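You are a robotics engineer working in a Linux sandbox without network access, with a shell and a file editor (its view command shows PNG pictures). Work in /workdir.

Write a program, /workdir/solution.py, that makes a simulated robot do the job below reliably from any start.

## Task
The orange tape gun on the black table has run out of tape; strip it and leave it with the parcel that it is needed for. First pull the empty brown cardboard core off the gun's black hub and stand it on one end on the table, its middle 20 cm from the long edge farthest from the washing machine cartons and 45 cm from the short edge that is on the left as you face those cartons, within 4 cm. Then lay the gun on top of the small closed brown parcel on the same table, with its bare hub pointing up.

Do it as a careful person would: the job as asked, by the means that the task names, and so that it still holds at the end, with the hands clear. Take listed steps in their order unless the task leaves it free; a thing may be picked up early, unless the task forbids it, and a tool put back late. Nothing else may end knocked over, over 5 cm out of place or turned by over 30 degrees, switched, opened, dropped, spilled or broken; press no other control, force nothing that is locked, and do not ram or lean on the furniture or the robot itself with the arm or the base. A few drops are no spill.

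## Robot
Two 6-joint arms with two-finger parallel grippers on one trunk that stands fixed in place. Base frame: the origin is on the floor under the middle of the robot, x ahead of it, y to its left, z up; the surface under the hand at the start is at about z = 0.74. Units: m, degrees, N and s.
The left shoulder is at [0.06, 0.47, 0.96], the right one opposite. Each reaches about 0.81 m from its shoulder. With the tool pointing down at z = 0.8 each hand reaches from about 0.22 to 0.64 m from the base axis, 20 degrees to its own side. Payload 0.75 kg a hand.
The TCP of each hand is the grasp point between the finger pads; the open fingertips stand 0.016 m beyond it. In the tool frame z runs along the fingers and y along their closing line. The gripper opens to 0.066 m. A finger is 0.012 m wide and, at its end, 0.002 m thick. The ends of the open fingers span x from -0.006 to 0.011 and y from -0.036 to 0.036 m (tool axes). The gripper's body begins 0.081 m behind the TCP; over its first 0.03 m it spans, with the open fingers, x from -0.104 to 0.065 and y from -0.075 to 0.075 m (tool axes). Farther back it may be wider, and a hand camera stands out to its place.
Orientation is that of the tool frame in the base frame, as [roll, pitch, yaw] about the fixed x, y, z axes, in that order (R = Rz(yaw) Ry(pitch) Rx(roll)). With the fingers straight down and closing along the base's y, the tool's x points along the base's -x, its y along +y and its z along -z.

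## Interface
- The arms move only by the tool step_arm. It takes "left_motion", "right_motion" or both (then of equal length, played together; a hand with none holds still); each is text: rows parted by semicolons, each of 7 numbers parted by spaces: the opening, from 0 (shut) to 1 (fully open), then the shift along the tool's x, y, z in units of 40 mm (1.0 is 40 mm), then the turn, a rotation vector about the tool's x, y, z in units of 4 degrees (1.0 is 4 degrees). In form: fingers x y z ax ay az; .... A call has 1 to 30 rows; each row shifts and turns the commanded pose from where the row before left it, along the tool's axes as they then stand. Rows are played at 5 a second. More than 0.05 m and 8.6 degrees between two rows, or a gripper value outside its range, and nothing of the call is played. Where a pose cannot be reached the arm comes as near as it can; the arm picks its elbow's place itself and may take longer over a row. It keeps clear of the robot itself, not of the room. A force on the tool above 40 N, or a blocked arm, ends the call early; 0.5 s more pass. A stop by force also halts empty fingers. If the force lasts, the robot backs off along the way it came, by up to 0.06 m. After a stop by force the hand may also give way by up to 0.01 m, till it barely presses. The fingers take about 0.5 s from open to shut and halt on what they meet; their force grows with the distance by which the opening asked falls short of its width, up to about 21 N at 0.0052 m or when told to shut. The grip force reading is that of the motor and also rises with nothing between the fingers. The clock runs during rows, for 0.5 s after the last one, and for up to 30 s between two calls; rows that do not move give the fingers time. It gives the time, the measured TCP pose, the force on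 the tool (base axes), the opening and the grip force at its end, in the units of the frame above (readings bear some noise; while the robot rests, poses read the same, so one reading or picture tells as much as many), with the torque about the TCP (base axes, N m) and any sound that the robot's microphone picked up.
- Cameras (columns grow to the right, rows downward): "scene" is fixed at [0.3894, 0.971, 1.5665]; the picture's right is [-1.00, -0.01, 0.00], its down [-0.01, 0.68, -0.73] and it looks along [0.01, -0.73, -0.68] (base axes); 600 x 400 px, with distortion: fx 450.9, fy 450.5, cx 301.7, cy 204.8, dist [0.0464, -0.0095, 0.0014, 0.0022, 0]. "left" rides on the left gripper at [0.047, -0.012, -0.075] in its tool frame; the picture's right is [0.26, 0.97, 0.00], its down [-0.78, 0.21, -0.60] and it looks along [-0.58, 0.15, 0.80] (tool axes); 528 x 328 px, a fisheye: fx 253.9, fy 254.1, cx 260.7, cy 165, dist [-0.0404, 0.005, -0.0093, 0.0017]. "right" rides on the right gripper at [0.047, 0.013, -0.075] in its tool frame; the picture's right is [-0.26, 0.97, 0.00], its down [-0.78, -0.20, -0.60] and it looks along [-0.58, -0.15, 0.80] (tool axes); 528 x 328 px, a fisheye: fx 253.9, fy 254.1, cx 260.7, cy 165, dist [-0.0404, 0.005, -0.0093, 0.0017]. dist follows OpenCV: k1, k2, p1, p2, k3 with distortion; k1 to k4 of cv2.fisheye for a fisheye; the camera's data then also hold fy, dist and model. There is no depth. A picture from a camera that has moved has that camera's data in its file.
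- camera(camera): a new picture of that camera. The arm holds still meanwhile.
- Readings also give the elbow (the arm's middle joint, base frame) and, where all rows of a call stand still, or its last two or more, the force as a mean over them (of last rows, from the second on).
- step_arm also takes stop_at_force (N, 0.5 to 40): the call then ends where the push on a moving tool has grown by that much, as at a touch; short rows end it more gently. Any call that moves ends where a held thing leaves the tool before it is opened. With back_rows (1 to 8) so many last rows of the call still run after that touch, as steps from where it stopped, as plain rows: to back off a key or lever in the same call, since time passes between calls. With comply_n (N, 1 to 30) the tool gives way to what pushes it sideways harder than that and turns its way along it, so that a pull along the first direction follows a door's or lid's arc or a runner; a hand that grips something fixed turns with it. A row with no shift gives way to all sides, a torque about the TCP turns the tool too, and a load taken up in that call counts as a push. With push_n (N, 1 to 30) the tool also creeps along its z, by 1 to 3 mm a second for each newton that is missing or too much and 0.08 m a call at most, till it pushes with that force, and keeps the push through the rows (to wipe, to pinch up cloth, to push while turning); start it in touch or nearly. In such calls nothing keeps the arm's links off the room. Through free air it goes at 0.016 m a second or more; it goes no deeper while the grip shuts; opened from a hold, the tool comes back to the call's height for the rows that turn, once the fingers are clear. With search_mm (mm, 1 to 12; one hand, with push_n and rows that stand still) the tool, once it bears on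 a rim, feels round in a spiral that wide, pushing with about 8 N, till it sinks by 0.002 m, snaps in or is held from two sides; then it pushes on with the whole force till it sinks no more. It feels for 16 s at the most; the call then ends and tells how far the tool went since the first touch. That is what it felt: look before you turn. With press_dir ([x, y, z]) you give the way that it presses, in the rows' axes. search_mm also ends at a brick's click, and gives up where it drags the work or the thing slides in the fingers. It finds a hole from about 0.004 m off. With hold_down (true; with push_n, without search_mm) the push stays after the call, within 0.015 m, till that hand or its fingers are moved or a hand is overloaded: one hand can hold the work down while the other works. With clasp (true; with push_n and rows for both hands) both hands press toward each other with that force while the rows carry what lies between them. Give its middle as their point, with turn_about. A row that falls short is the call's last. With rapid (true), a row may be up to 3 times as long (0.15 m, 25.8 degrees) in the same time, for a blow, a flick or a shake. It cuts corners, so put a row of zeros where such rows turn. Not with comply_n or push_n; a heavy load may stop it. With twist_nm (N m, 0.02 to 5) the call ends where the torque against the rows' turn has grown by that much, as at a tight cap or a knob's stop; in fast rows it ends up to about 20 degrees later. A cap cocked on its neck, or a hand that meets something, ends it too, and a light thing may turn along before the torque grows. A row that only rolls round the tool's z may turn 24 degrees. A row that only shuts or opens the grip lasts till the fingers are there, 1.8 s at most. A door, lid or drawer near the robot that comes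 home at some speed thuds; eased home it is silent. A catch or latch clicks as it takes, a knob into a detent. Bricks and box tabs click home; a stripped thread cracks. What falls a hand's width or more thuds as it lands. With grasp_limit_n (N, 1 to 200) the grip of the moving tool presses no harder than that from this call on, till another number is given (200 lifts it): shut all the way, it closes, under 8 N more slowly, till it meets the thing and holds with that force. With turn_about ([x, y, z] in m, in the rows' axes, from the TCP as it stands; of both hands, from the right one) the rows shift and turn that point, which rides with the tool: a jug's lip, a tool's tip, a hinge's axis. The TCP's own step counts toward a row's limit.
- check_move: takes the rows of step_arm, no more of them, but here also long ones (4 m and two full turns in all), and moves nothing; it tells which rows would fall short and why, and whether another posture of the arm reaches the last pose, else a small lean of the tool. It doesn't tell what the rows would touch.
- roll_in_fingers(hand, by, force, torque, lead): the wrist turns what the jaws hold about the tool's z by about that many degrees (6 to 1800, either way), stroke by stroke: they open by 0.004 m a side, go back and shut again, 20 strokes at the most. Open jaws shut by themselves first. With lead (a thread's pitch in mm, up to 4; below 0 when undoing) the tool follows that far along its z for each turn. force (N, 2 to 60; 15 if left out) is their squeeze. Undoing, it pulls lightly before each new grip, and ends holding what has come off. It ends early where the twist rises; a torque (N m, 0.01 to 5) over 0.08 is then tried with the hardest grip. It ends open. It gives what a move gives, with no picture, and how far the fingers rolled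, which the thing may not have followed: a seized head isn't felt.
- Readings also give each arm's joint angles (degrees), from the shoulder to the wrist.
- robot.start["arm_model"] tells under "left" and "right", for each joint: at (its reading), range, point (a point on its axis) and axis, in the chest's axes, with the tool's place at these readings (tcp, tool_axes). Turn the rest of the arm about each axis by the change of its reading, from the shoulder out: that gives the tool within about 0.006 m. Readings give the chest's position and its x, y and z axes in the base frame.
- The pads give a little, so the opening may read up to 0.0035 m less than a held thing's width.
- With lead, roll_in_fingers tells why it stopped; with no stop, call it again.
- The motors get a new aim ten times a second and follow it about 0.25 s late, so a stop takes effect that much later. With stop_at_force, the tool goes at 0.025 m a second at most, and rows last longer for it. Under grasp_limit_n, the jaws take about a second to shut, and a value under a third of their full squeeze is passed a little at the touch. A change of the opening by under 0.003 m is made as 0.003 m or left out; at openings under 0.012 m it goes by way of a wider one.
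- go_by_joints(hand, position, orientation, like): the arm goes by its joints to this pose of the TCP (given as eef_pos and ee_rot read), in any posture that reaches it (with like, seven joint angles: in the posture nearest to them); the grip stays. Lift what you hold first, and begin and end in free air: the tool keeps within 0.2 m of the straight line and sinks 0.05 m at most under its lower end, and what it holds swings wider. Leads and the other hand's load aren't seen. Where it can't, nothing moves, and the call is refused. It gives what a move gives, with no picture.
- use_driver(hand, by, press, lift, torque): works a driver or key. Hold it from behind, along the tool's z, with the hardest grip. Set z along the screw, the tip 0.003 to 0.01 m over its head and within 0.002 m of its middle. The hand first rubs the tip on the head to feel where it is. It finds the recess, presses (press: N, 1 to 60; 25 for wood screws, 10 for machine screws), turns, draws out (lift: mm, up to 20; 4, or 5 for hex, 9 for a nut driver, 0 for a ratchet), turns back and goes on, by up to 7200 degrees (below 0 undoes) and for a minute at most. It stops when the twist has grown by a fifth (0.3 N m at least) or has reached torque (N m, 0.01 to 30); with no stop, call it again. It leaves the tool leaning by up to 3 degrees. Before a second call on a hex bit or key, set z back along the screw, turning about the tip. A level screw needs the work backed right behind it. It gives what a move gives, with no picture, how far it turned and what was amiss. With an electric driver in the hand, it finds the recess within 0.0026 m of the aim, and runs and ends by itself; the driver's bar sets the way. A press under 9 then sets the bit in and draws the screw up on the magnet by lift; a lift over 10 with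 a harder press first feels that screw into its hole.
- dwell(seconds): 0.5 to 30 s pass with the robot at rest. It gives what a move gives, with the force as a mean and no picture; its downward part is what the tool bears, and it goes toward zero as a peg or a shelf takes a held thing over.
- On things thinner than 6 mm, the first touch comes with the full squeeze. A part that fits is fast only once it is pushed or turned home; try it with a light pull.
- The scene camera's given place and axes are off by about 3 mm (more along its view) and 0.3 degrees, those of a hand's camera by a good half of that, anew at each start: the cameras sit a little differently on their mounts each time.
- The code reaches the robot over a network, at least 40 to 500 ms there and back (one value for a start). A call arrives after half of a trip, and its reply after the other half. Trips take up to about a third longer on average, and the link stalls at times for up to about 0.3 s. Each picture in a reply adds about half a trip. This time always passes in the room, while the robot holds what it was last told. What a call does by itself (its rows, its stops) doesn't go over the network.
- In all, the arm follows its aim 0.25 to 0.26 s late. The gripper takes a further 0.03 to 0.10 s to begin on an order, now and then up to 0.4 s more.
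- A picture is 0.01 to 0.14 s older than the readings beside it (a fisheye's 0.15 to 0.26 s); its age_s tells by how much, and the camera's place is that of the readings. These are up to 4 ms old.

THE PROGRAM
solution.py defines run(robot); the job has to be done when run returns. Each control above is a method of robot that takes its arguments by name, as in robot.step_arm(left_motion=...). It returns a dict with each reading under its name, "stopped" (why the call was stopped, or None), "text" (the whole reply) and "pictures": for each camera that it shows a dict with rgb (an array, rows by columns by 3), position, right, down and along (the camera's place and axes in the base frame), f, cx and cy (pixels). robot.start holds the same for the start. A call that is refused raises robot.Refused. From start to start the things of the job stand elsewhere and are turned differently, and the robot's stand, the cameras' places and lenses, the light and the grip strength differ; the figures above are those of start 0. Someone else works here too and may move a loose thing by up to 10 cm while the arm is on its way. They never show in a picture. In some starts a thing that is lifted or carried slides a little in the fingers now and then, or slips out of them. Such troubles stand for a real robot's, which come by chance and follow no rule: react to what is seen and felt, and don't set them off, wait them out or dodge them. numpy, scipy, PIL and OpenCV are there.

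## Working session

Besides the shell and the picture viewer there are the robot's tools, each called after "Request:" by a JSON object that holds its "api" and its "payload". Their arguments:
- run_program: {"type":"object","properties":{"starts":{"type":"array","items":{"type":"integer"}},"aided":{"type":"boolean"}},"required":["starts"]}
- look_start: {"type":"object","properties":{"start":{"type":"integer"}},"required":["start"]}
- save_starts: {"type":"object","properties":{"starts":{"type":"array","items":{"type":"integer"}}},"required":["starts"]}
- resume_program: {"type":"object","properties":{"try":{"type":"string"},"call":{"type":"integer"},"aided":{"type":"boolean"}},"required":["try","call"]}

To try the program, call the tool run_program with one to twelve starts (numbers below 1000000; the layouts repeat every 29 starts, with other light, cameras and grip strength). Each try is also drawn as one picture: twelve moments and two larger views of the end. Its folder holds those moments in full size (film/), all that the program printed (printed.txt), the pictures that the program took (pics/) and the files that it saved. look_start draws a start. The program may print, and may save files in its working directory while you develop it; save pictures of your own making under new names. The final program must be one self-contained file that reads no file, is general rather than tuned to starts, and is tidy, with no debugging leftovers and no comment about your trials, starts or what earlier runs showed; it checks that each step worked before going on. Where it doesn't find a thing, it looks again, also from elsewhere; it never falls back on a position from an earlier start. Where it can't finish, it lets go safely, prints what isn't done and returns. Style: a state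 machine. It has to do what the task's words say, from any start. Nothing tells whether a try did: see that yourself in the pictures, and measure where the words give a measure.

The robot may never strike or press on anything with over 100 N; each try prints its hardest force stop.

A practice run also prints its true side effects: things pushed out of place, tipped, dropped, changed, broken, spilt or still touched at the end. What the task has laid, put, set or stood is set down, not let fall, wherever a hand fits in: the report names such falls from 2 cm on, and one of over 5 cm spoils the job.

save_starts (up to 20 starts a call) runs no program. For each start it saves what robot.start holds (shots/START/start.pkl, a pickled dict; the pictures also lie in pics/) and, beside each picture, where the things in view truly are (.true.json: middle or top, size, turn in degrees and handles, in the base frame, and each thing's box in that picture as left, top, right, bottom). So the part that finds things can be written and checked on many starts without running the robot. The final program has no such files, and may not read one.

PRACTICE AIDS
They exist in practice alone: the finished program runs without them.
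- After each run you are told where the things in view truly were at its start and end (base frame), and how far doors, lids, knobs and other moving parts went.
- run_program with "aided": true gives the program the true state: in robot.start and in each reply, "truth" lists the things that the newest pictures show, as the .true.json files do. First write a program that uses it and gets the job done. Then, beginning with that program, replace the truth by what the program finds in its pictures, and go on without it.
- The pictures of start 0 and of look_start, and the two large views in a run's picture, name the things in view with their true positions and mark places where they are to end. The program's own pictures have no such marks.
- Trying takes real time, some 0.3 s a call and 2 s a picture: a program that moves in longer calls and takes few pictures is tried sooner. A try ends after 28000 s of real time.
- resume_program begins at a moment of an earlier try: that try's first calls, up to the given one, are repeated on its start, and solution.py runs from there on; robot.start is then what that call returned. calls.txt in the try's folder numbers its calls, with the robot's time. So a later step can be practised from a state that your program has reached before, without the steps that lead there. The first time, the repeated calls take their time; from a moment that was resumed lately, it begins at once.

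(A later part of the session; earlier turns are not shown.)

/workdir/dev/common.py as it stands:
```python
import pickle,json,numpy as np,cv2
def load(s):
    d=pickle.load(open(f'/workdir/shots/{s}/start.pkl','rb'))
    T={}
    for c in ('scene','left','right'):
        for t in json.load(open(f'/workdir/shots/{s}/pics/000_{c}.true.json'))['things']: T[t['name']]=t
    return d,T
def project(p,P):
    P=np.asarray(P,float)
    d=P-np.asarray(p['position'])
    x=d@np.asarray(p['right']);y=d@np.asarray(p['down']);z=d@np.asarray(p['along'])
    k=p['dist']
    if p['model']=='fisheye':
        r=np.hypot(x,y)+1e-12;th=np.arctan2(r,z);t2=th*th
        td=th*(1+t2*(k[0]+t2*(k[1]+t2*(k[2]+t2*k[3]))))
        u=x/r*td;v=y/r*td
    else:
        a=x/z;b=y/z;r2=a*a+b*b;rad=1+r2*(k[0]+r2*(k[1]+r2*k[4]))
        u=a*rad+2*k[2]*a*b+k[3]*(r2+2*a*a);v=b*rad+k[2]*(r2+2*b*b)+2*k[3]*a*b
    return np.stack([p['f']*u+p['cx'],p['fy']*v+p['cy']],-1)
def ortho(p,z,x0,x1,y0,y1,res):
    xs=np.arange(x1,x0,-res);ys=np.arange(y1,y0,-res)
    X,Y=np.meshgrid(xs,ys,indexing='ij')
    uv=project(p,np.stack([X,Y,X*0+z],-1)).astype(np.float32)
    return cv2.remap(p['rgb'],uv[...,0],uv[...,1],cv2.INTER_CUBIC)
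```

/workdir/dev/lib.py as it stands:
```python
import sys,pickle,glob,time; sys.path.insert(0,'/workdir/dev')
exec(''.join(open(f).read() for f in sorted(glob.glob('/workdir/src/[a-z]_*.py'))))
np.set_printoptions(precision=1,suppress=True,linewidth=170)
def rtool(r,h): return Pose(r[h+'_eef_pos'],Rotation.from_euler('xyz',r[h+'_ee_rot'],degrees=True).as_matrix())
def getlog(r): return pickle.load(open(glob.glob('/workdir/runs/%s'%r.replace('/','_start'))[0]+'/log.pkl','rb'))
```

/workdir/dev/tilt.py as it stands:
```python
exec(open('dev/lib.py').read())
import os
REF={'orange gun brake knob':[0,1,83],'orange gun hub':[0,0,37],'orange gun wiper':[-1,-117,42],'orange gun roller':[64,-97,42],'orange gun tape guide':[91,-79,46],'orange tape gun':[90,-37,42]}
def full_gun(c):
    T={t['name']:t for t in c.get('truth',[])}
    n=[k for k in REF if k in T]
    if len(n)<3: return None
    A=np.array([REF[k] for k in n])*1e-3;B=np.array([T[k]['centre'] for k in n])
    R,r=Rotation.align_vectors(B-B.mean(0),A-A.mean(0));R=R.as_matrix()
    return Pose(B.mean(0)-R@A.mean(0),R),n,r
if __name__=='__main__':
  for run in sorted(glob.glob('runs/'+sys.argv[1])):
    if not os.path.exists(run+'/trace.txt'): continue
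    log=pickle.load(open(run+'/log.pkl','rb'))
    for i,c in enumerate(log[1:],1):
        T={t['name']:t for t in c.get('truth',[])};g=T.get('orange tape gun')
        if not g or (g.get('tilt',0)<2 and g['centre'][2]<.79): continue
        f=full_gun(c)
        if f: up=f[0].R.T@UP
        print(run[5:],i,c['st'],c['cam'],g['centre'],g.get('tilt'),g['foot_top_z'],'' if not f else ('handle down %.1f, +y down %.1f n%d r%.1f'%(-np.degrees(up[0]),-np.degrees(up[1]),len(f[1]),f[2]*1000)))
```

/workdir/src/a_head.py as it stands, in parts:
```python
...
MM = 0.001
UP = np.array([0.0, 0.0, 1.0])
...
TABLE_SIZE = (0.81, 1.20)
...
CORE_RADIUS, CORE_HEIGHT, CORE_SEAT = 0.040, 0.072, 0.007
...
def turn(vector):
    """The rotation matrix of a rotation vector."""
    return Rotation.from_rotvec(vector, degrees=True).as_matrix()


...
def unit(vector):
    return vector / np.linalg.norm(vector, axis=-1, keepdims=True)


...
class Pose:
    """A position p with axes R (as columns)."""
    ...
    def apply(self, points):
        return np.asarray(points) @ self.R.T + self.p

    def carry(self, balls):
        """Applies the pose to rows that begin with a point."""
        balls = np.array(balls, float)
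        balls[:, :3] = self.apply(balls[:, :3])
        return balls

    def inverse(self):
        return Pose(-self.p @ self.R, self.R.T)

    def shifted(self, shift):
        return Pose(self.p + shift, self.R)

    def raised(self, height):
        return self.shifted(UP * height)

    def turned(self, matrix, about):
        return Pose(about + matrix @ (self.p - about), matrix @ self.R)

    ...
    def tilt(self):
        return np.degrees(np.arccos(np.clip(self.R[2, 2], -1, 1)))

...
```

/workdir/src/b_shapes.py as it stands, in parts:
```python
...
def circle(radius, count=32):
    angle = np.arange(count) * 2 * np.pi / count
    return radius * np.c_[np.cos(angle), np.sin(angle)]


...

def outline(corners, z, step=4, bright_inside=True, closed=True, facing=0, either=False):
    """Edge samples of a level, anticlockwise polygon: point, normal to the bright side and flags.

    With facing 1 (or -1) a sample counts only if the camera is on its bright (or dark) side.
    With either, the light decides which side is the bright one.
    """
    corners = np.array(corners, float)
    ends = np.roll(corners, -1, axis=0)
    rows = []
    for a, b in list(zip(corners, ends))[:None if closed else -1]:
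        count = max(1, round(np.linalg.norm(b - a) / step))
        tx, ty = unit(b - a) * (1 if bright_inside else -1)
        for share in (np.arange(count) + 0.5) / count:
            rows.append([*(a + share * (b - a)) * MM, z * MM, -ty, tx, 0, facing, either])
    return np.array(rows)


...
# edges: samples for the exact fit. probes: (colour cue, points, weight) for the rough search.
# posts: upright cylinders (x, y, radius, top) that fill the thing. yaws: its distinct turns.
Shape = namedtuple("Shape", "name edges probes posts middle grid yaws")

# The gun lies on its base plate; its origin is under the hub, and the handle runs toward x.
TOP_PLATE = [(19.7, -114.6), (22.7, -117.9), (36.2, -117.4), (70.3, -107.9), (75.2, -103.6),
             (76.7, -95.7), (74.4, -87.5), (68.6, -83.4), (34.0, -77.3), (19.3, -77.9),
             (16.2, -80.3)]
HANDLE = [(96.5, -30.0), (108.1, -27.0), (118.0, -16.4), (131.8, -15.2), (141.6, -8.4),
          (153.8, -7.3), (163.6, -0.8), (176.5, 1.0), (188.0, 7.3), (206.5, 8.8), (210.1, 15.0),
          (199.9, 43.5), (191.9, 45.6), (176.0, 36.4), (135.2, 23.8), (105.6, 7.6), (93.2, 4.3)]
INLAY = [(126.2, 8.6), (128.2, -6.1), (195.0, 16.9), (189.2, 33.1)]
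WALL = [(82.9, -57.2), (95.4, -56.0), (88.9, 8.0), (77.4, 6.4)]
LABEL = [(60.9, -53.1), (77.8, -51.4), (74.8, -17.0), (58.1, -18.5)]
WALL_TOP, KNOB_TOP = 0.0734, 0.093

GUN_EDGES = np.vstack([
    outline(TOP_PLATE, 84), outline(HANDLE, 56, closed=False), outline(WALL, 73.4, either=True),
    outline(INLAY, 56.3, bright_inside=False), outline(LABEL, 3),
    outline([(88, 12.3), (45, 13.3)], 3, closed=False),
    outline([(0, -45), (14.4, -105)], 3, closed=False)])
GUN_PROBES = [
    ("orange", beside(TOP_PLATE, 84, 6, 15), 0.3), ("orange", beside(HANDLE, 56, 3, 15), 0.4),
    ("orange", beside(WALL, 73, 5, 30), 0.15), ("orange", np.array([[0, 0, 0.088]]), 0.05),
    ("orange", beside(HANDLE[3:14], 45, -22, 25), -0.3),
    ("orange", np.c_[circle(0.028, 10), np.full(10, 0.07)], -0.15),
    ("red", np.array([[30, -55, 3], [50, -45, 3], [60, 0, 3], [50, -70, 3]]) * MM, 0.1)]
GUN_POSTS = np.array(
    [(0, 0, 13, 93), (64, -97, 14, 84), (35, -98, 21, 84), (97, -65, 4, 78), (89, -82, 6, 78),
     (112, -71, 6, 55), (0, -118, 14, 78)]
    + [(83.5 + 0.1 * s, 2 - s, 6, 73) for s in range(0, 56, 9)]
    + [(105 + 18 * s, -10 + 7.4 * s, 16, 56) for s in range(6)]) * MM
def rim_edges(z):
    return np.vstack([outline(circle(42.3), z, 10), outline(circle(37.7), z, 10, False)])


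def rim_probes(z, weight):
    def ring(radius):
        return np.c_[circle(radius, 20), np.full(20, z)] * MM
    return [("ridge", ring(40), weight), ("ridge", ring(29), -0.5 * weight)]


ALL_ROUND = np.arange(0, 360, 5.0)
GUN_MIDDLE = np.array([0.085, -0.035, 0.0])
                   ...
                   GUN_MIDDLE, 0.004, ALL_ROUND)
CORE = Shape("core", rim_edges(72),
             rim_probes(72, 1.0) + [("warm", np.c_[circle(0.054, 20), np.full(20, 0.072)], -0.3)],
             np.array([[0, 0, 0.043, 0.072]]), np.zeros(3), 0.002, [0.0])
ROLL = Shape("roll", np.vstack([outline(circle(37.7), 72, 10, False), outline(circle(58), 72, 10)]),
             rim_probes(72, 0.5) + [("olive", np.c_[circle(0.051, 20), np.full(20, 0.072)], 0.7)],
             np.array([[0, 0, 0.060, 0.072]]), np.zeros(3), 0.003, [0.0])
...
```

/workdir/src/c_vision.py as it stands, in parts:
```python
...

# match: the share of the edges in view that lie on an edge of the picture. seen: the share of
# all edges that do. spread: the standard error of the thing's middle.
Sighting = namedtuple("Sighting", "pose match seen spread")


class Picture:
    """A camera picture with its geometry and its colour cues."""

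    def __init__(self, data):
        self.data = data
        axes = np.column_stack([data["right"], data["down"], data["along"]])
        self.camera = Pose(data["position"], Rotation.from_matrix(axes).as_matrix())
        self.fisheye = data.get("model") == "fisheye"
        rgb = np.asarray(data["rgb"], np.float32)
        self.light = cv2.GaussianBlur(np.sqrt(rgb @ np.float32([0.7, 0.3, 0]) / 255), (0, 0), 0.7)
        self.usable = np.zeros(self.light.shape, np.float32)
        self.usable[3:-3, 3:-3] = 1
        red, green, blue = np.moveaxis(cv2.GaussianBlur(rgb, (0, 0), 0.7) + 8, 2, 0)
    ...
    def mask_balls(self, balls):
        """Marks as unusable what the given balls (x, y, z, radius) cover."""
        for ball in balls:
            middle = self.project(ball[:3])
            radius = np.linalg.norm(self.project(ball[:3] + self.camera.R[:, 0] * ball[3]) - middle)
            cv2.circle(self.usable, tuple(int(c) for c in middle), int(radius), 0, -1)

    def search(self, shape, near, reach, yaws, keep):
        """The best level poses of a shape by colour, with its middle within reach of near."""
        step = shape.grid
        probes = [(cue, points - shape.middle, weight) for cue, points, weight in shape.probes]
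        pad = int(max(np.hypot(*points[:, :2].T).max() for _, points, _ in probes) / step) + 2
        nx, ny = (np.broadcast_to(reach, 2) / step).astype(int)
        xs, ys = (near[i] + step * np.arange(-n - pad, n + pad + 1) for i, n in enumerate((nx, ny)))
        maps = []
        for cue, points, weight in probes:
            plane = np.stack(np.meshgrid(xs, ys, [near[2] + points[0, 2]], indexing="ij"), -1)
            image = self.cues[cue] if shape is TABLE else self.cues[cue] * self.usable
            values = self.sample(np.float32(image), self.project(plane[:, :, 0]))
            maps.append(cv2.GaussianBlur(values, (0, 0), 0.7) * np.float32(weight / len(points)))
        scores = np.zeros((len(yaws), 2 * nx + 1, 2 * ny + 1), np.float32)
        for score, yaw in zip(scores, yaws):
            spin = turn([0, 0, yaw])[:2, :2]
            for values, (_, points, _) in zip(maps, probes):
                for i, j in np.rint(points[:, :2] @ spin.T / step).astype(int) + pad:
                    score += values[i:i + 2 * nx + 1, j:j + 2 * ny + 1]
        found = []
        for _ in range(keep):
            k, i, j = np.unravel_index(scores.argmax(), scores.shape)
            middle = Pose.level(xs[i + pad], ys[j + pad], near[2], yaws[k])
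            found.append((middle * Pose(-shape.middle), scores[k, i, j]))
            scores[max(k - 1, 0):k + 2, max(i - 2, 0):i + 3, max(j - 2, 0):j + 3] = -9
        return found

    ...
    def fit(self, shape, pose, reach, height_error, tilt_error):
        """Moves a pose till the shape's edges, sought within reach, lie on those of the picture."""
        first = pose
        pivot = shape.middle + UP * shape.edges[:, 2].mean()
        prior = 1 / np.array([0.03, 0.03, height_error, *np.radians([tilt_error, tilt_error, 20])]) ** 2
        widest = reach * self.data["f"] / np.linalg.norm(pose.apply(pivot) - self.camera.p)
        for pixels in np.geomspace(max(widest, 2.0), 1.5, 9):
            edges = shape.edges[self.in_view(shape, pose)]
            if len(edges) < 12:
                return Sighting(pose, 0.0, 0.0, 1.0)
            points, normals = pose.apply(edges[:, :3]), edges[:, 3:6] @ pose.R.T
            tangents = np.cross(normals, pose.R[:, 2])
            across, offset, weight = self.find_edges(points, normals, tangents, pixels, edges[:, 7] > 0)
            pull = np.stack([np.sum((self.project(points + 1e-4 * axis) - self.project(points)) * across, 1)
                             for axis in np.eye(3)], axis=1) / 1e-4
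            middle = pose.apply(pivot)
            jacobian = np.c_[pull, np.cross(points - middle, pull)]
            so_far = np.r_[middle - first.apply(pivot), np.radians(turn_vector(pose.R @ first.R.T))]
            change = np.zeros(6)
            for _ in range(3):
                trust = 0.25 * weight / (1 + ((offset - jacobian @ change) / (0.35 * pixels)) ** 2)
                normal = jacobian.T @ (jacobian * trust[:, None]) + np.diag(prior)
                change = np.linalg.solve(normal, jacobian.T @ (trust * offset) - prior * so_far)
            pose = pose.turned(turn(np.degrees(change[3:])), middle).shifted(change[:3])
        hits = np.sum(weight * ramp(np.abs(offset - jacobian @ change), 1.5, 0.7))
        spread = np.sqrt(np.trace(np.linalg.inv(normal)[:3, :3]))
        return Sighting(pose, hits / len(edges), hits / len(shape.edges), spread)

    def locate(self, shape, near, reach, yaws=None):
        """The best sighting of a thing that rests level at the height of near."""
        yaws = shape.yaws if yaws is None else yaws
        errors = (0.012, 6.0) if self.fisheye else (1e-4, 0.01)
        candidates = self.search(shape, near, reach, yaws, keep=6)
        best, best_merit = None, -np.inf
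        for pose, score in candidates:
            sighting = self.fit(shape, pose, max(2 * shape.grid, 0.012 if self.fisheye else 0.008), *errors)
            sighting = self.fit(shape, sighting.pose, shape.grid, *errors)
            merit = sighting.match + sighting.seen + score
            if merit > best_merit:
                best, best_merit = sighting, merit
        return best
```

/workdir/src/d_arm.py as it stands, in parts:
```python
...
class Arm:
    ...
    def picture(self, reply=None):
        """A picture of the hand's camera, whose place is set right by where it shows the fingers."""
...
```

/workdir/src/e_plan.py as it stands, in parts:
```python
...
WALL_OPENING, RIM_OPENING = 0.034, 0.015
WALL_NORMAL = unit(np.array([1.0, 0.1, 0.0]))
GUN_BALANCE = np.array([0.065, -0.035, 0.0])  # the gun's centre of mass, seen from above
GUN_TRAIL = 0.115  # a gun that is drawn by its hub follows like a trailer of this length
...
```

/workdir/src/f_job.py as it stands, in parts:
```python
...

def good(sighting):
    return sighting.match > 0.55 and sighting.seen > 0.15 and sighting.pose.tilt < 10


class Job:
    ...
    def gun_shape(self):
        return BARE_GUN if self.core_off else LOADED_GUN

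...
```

View /workdir/dev/z.png

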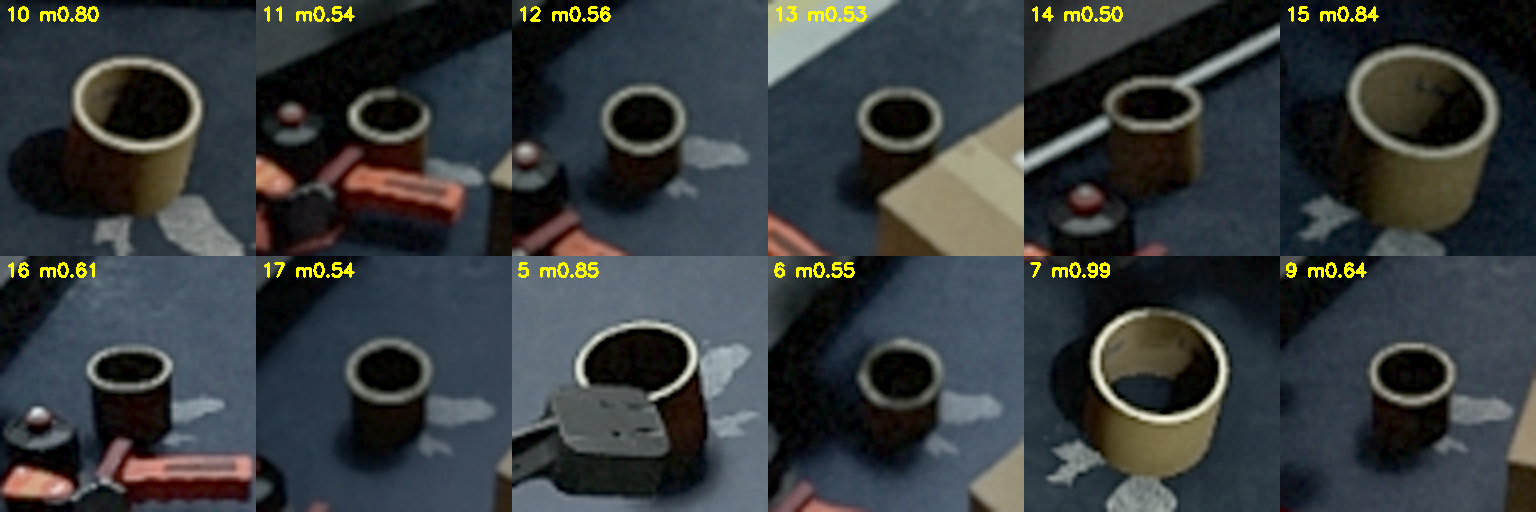

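```bash
cd /workdir; python3 - <<'E'
p='src/b_shapes.py';s=open(p).read()
s=s.replace('''def outline(corners, z, step=4, bright_inside=True, closed=True, facing=0, either=False):''','''def outline(corners, z, step=4, bright_inside=True, closed=True, facing=0, either=False, width=100):''')
s=s.replace('''    With either, the light decides which side is the bright one.
''','''    With either, the light decides which side is the bright one. width is that of the bright side.
''')
s=s.replace("facing, either])","facing, either, width * MM])")
s=s.replace('''# posts: upright cylinders (x, y, radius, top) that fill the thing. yaws: its distinct turns.
Shape = namedtuple("Shape", "name edges probes posts middle grid yaws")
''','''# posts: upright cylinders (x, y, radius, top) that fill the thing. yaws: its distinct turns.
# rest: its pose in a level frame on what bears it. play: by how much its tilt may differ from that.
Shape = namedtuple("Shape", "name edges probes posts middle grid yaws rest play",
                   defaults=(Pose([0, 0, 0]), 0.01))


def resting(shape, rest):
    """The shape of a thing that has tipped or fallen into another pose of rest."""
    probes = []
    for cue, points, weight in shape.probes:
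        points = rest.apply(points)
        levels = np.round(points[:, 2], 2)
        probes += [(cue, points[levels == z], weight * np.mean(levels == z)) for z in np.unique(levels)]
    return shape._replace(probes=probes, rest=rest, yaws=ALL_ROUND, play=2.0)

''')
s=s.replace('''    return np.vstack([outline(circle(42.3), z, 10), outline(circle(37.7), z, 10, False)])''','''    return np.vstack([outline(circle(42.3), z, 10, width=4.6), outline(circle(37.7), z, 10, False, width=4.6)])''')
a=s.index('ALL_ROUND = np');b=s.index('CORE = Shape')
s=s[:a]+'''def gun_shape(seat):
    """The gun with its core at this height on the hub, or bare if that is None."""
    if seat is None:
        edges, probes, hub = outline(circle(12, 12), 88.5, 10), [], [0, 0, 0.036, 0.070]
    else:
        top = seat + CORE_HEIGHT
        edges, probes, hub = rim_edges(top / MM), rim_probes(top / MM, 0.3), [0, 0, 0.043, top]
        edges[:, :2] += [0.0005, 0.001]
    return Shape("gun", np.vstack([GUN_EDGES, edges]), GUN_PROBES + probes, np.vstack([GUN_POSTS, hub]),
                 GUN_MIDDLE, 0.004, ALL_ROUND)


ALL_ROUND = np.arange(0, 360, 5.0)
GUN_MIDDLE = np.array([0.085, -0.035, 0.0])
# The gun nearly balances on the edge under its wall, and also rests tipped onto its handle.
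WALL_NORMAL = unit(np.array([1.0, 0.1, 0.0]))
TIPPED = Pose([0, 0, 0]).turned(turn(np.cross(UP, WALL_NORMAL) * 16.5), [0.095, -0.037, 0])
BARE_GUN, LOADED_GUN = gun_shape(None), gun_shape(CORE_SEAT)
'''+s[b:]
s=s.replace('''ROLL = Shape(''','''LYING_CORE = resting(CORE._replace(probes=rim_probes(72, 1.0) + [("warm", np.outer([1, 3, 5], UP) * 0.012, 0.3)]),
                     Pose([-CORE_HEIGHT / 2, 0, 0.0423], turn([0, 90, 0])))._replace(grid=0.003)
ROLL = Shape(''')
s=s.replace("outline(circle(37.7), 72, 10, False), outline(circle(58)","outline(circle(37.7), 72, 10, False), outline(circle(58)")
open(p,'w').write(s)

p='src/c_vision.py';s=open(p).read()
s=s.replace('''# all edges that do. spread: the standard error of the thing's middle.
Sighting = namedtuple("Sighting", "pose match seen spread")
''','''# all edges that do.
class Sighting(namedtuple("Sighting", "shape pose match seen")):
    """A thing's pose in a picture, and how well it fits.

    match is the share of its edges in view that lie on edges of the picture, seen that of all.
    """

    @property
    def level(self):
        """The frame that is level where the thing rests as its shape does."""
        return self.pose * self.shape.rest.inverse()

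    @property
    def good(self):
        return self.match > 0.55 and self.seen > 0.15 and self.level.tilt < 10
''').replace('''# match: the share of the edges in view that lie on an edge of the picture. seen: the share of
# all edges that do.
''','')
s=s.replace("found.append((middle * Pose(-shape.middle), scores[k, i, j]))","found.append((middle * Pose(-shape.middle) * shape.rest, scores[k, i, j]))")
s=s.replace("return Sighting(pose, 0.0, 0.0, 1.0)","return Sighting(shape, pose, 0.0, 0.0)")
s=s.replace('''            middle = pose.apply(pivot)
''','''            offset += np.maximum(BLUR - np.sum(pull * normals, axis=1) * edges[:, 8] / 2, 0)
            middle = pose.apply(pivot)
''')
s=s.replace('''        spread = np.sqrt(np.trace(np.linalg.inv(normal)[:3, :3]))
        return Sighting(pose, hits / len(edges), hits / len(shape.edges), spread)
''','''        return Sighting(shape, pose, hits / len(edges), hits / len(shape.edges))
''')
s=s.replace('''class Sighting(''','''BLUR = 1.3  # in pixels: the edges of a thin line show at least this far from its middle
SHAKES = np.vstack([[0, 0, 0], np.c_[circle(0.009, 6), np.zeros(6)], np.outer([-0.008, 0.008], UP)])


class Sighting(''')
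a=s.index('    def locate(self')
s=s[:a]+'''    def refine(self, shape, pose, tilt_error=4.0):
        """A rough fit and a fine one; a hand's camera may be off in height and tilt."""
        errors = (0.012, tilt_error) if self.fisheye else (1e-4, shape.play)
        rough = self.fit(shape, pose, max(2 * shape.grid, 0.01 if self.fisheye else 0.008), *errors)
        return self.fit(shape, rough.pose, max(shape.grid, 0.004 * self.fisheye), *errors)

    def track(self, shape, pose, tilt_error):
        """The best sighting of a thing from a pose that is nearly right, and from around it."""
        return max((self.refine(shape, pose.shifted(shake), tilt_error) for shake in SHAKES),
                   key=lambda sighting: sighting.seen)

    def locate(self, shape, near, reach, yaws=None):
        """The best sighting of a thing that rests at the height of near, within reach of it."""
        candidates = self.search(shape, near, reach, shape.yaws if yaws is None else yaws, keep=6)
        fits = [(self.refine(shape, pose), pose, score) for pose, score in candidates]
        best, pose, _ = max(fits, key=lambda fit: fit[0].match + fit[0].seen + fit[2])
        if self.fisheye and best.match < 0.8:
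            best = max(best, self.track(shape, pose, 4.0), key=lambda sighting: sighting.seen)
        return best
'''
open(p,'w').write(s)
p='src/e_plan.py';s=open(p).read()
s=s.replace('''WALL_NORMAL = unit(np.array([1.0, 0.1, 0.0]))
''','')
open(p,'w').write(s)
E
sed -i 's/^def good(sighting):/def good(sighting):/' src/f_job.py
cat > dev/t_core.py <<'E'
exec(open('dev/lib.py').read())
exec(open('dev/tilt.py').read().split('\n',1)[1].split('if __name__')[0])
for run in sorted(glob.glob('runs/'+sys.argv[1])):
    log=pickle.load(open(run+'/log.pkl','rb'))
    cs=[c for c in log[1:] if c['cam']=='scene' and c['st']=='survey' and any(t['name']=='empty tape core' and t['centre'][2]<.778 for t in c['truth'])]
    for c in cs[-1:]:
        p=Picture(c['pictures']['scene']);T={t['name']:t for t in c['truth']};t=T['empty tape core'];tab=Pose(*c['layout']['table']).shifted(-c['shift']);roll=Pose(*c['layout']['roll']).shifted(-c['shift']);par=Pose(*c['layout']['parcel']).shifted(-c['shift'])
        o=run[5:]+' tilt %2d z%.2f'%(T['orange tape gun']['tilt'],T['orange tape gun']['centre'][2]);t0=time.time()
        for sh in(BARE_GUN,resting(BARE_GUN,TIPPED)):
            for near,reach in((tab.p,np.divide(TABLE_SIZE,2)),(par.raised(.12).p,.14)):
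                s=p.locate(sh,near,reach);o+=' %.2f/%.2f'%(s.match,s.seen)
        o+=' %.1fs'%(time.time()-t0);g=full_gun(c)
        p.mask_balls(roll.carry([[0,0,.072,.06]]))
        t0=time.time();s=p.locate(CORE,tab.p,np.divide(TABLE_SIZE,2));o+=' | core %.2f err %.0f'%(s.match,1000*np.hypot(*(s.pose.p[:2]-t['centre'][:2])))
        s=p.locate(LYING_CORE,tab.p,np.divide(TABLE_SIZE,2));o+=' lying %.2f/%.2f d%.0f %.1fs'%(s.match,s.seen,1000*np.hypot(*(s.pose.p[:2]-t['centre'][:2])),time.time()-t0)
        p.mask_balls(np.array([[*t['centre'][:2],.81,.06]]))
        s=p.locate(CORE,tab.p,np.divide(TABLE_SIZE,2));o+=' false %.2f/%.2f'%(s.match,s.seen)
        if g: o+=' dgun %.0f'%(1000*np.hypot(*(s.pose.p-g[0].p)[:2]))
        print(o)
E
python3 dev/t_core.py '013*'
```

```text
013_start10 tilt 18 z0.90 0.58/0.48 0.54/0.44 0.72/0.59 0.91/0.73 1.4s | core 1.00 err 9 lying 1.00/1.00 d109 0.4s false 0.27/0.27 dgun 581
013_start11 tilt  7 z0.78 0.71/0.55 0.26/0.22 0.79/0.61 0.27/0.24 1.2s | core 0.98 err 3 lying 0.27/0.27 d233 0.4s false 0.57/0.35 dgun 526
013_start12 tilt  0 z0.78 0.94/0.72 0.14/0.13 0.90/0.75 0.21/0.19 1.4s | core 1.00 err 4 lying 0.00/0.00 d48 0.4s false 0.31/0.31 dgun 490
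013_start13 tilt 21 z0.90 0.41/0.33 0.29/0.23 0.66/0.55 0.81/0.68 1.2s | core 1.00 err 19 lying 1.00/1.00 d82 0.4s false 0.59/0.30 dgun 448
013_start14 tilt  0 z0.78 0.86/0.67 0.21/0.17 0.77/0.60 0.23/0.19 1.4s | core 0.97 err 10 lying 0.00/0.00 d45 0.4s false 0.34/0.34 dgun 351
013_start15 tilt  0 z0.90 0.51/0.41 0.88/0.70 0.45/0.38 0.54/0.49 1.3s | core 1.00 err 5 lying 0.88/0.88 d95 0.4s false 0.47/0.29 dgun 493
013_start16 tilt  0 z0.90 0.53/0.44 0.78/0.66 0.45/0.32 0.48/0.32 1.2s | core 1.00 err 12 lying 0.00/0.00 d369 0.4s false 0.38/0.38 dgun 263
013_start17 tilt 19 z0.90 0.32/0.27 0.32/0.28 0.64/0.54 0.83/0.70 1.3s | core 1.00 err 9 lying 1.00/1.00 d92 0.4s false 0.41/0.41 dgun 183
013_start5 tilt 18 z0.90 0.55/0.46 0.50/0.41 0.82/0.64 0.90/0.68 1.2s | core 0.86 err 6 lying 0.80/0.80 d108 0.4s false 0.35/0.35
013_start6 tilt  0 z0.78 0.89/0.69 0.39/0.36 0.80/0.68 0.48/0.40 1.3s | core 0.94 err 17 lying 0.00/0.00 d57 0.4s false 0.29/0.29 dgun 13
013_start7 tilt  0 z0.90 0.50/0.41 0.76/0.62 0.56/0.49 0.68/0.59 1.3s | core 1.00 err 13 lying 0.58/0.58 d70 0.4s false 0.16/0.16
013_start9 tilt 15 z0.90 0.48/0.41 0.43/0.36 0.74/0.58 0.80/0.61 1.3s | core 1.00 err 17 lying 1.00/1.00 d116 0.5s false 0.22/0.22 dgun 879
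```

```bash
cd /workdir; python3 - <<'E'
p='src/b_shapes.py';s=open(p).read()
s=s.replace('''# rest: its pose in a level frame on what bears it. play: by how much its tilt may differ from that.
Shape = namedtuple("Shape", "name edges probes posts middle grid yaws rest play",
                   defaults=(Pose([0, 0, 0]), 0.01))''','''# rest: its pose in a level frame on what bears it.
Shape = namedtuple("Shape", "name edges probes posts middle grid yaws rest", defaults=[Pose([0, 0, 0])])''')
s=s.replace(", yaws=ALL_ROUND, play=2.0)",", yaws=ALL_ROUND)").replace("* 16.5)","* 17)")
a=s.index('CORE = Shape');b=s.index('ROLL = Shape')
s=s[:a]+'''CORE = Shape("core", rim_edges(72),
             rim_probes(72, 1.0) + [("slate", np.c_[circle(0.02, 6), np.full(6, 0.005)], -0.5)],
             np.array([[0, 0, 0.043, 0.072]]), np.zeros(3), 0.002, [0.0])
LYING_CORE = resting(CORE, Pose([-CORE_HEIGHT / 2, 0, 0.0423], turn([0, 90, 0])))
'''+s[b:]
open(p,'w').write(s)
p='src/c_vision.py';s=open(p).read()
s=s.replace("(1e-4, shape.play)","(1e-4, 0.01)")
s=s.replace('"shape pose match seen")','"shape pose match seen colour", defaults=[0.0])')
s=s.replace('''    match is the share of its edges in view that lie on edges of the picture, seen that of all.
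    """
''','''    match is the share of its edges in view that lie on edges of the picture, seen that of all;
    colour is its score in the rough search.
    """

    @property
    def merit(self):
        return self.match + self.seen + self.colour
''')
a=s.index('    def track(self')
s=s[:a]+'''    def track(self, shape, pose, tilt_error):
        """The best sighting of a thing from a pose that is nearly right, and from around it."""
        return best_of(self.refine(shape, pose.shifted(shake), tilt_error) for shake in SHAKES)

    def locate(self, shape, near, reach, yaws=None):
        """The best sighting of a thing that rests at the height of near, within reach of it."""
        candidates = self.search(shape, near, reach, shape.yaws if yaws is None else yaws, keep=6)
        best = best_of(self.refine(shape, pose)._replace(colour=score) for pose, score in candidates)
        if self.fisheye and best.match < 0.8:
            pose, score = candidates[0]
            best = best_of([best, self.track(shape, pose, 4.0)._replace(colour=score)])
        return best
'''
s=s.replace('''class Picture:''','''def best_of(sightings):
    return max(sightings, key=lambda sighting: sighting.merit)


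class Picture:''')
open(p,'w').write(s)
p='dev/t_core.py';s=open(p).read()
s=s.replace("o+=' %.2f/%.2f'%(s.match,s.seen)\n        o+=' %.1fs'","o+=' %.2f/%.2f'%(s.match,s.merit)\n        o+=' %.1fs'").replace("core %.2f err %.0f'%(s.match,","core %.2f/%.2f err %.0f'%(s.match,s.merit,").replace("%(s.match,s.seen,1000","%(s.match,s.merit,1000").replace("false %.2f/%.2f'%(s.match,s.seen)","false %.2f/%.2f'%(s.match,s.merit)")
open(p,'w').write(s)
E
python3 dev/t_core.py '013*'; cat dev/t_scene.py | head -30
```

```text
013_start10 tilt 18 z0.90 0.58/1.77 0.54/1.58 0.60/1.92 0.91/2.46 2.1s | core 1.00/2.97 err 9 lying 0.00/0.87 d33 1.3s false 0.29/0.74 dgun 390
013_start11 tilt  7 z0.78 0.71/1.91 0.26/0.56 0.63/1.73 0.28/0.61 2.0s | core 0.98/2.72 err 3 lying 0.00/0.51 d26 1.4s false 0.47/1.17 dgun 476
013_start12 tilt  0 z0.78 0.94/2.34 0.14/0.38 0.90/2.28 0.21/0.51 2.0s | core 1.00/2.94 err 4 lying 0.00/0.79 d46 1.1s false 0.53/0.96 dgun 443
013_start13 tilt 21 z0.90 0.41/1.19 0.29/0.91 0.58/1.69 0.57/1.52 1.3s | core 1.00/2.91 err 19 lying 0.00/0.86 d56 1.0s false 0.38/1.01 dgun 155
013_start14 tilt  0 z0.78 0.86/2.24 0.21/0.47 0.66/1.70 0.23/0.53 1.4s | core 0.97/2.76 err 10 lying 0.37/1.19 d58 1.1s false 0.36/0.94 dgun 65
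013_start15 tilt  0 z0.90 0.51/1.57 0.88/2.27 0.43/1.33 0.55/1.57 1.5s | core 1.00/2.95 err 5 lying 0.00/0.71 d51 1.0s false 0.26/0.65 dgun 80
013_start16 tilt  0 z0.90 0.53/1.65 0.78/2.10 0.54/1.51 0.51/1.39 1.7s | core 1.00/2.79 err 12 lying 0.00/0.40 d369 1.3s false 0.44/1.19 dgun 127
013_start17 tilt 19 z0.90 0.32/1.06 0.32/1.02 0.64/1.79 0.73/1.91 1.9s | core 1.00/2.91 err 9 lying 0.00/0.85 d47 1.1s false 0.41/1.11 dgun 183
013_start5 tilt 18 z0.90 0.55/1.42 0.50/1.29 0.70/1.76 0.89/2.07 1.6s | core 0.86/2.41 err 6 lying 0.00/0.50 d33 1.1s false 0.42/1.06
013_start6 tilt  0 z0.78 0.89/2.32 0.39/1.08 0.80/2.16 0.48/1.22 1.4s | core 0.94/2.61 err 17 lying 0.00/0.50 d56 0.9s false 0.41/1.02 dgun 484
013_start7 tilt  0 z0.90 0.50/1.58 0.76/2.24 0.55/1.70 0.66/2.07 1.4s | core 1.00/2.76 err 13 lying 0.00/0.48 d75 0.9s false 0.29/0.73
013_start9 tilt 15 z0.90 0.48/1.55 0.43/1.34 0.60/1.81 0.78/2.15 1.5s | core 1.00/2.92 err 17 lying 0.00/0.84 d26 1.0s false 0.29/0.73 dgun 199
import sys,time; sys.path.insert(0,'dev')
from common import load
exec(''.join(open('src/'+f).read() for f in('a_head.py','b_shapes.py','c_vision.py')))
np.set_printoptions(precision=0,suppress=True,linewidth=160)
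wrap=lambda a,m:(a+m/2)%m-m/2
for s in [int(a) for a in sys.argv[1:]] or range(40):
    d,T=load(s);t0=time.time();pic=Picture(d['pictures']['scene'])
    O=np.array(T['orange gun brake knob']['pivot']);tab=O+[.103,.128,0]
    r=pic.locate(TABLE,[.6,0,TABLE_Z],[.25,.35]);o='%2d T %s %.1f m%.2f s%.2f c%.2f'%(s,(r.pose.p-tab)[:2]*1000,r.pose.yaw,r.match,r.seen,pic.last_score);c=r.pose.p
    r=pic.locate(LOADED_GUN,c,[.4,.6]);o+=' |G %s %.0f m%.2f c%.2f'%((r.pose.p-O)[:2]*1000,r.pose.yaw,r.match,pic.last_score)
    r=pic.locate(PARCEL,c,[.35,.55]);P=T['parcel'];o+=' |P %s %.0f m%.2f c%.2f'%((r.pose.p-P['centre'])[:2]*1000,wrap(r.pose.yaw-P['yaw'],180),r.match,pic.last_score)
    r=pic.locate(ROLL,c,[.35,.55]);o+=' |R %s m%.2f c%.2f'%((r.pose.p-O-[.021,-.234,0])[:2]*1000,r.match,pic.last_score)
    print(o,'%.1f'%(time.time()-t0))
```

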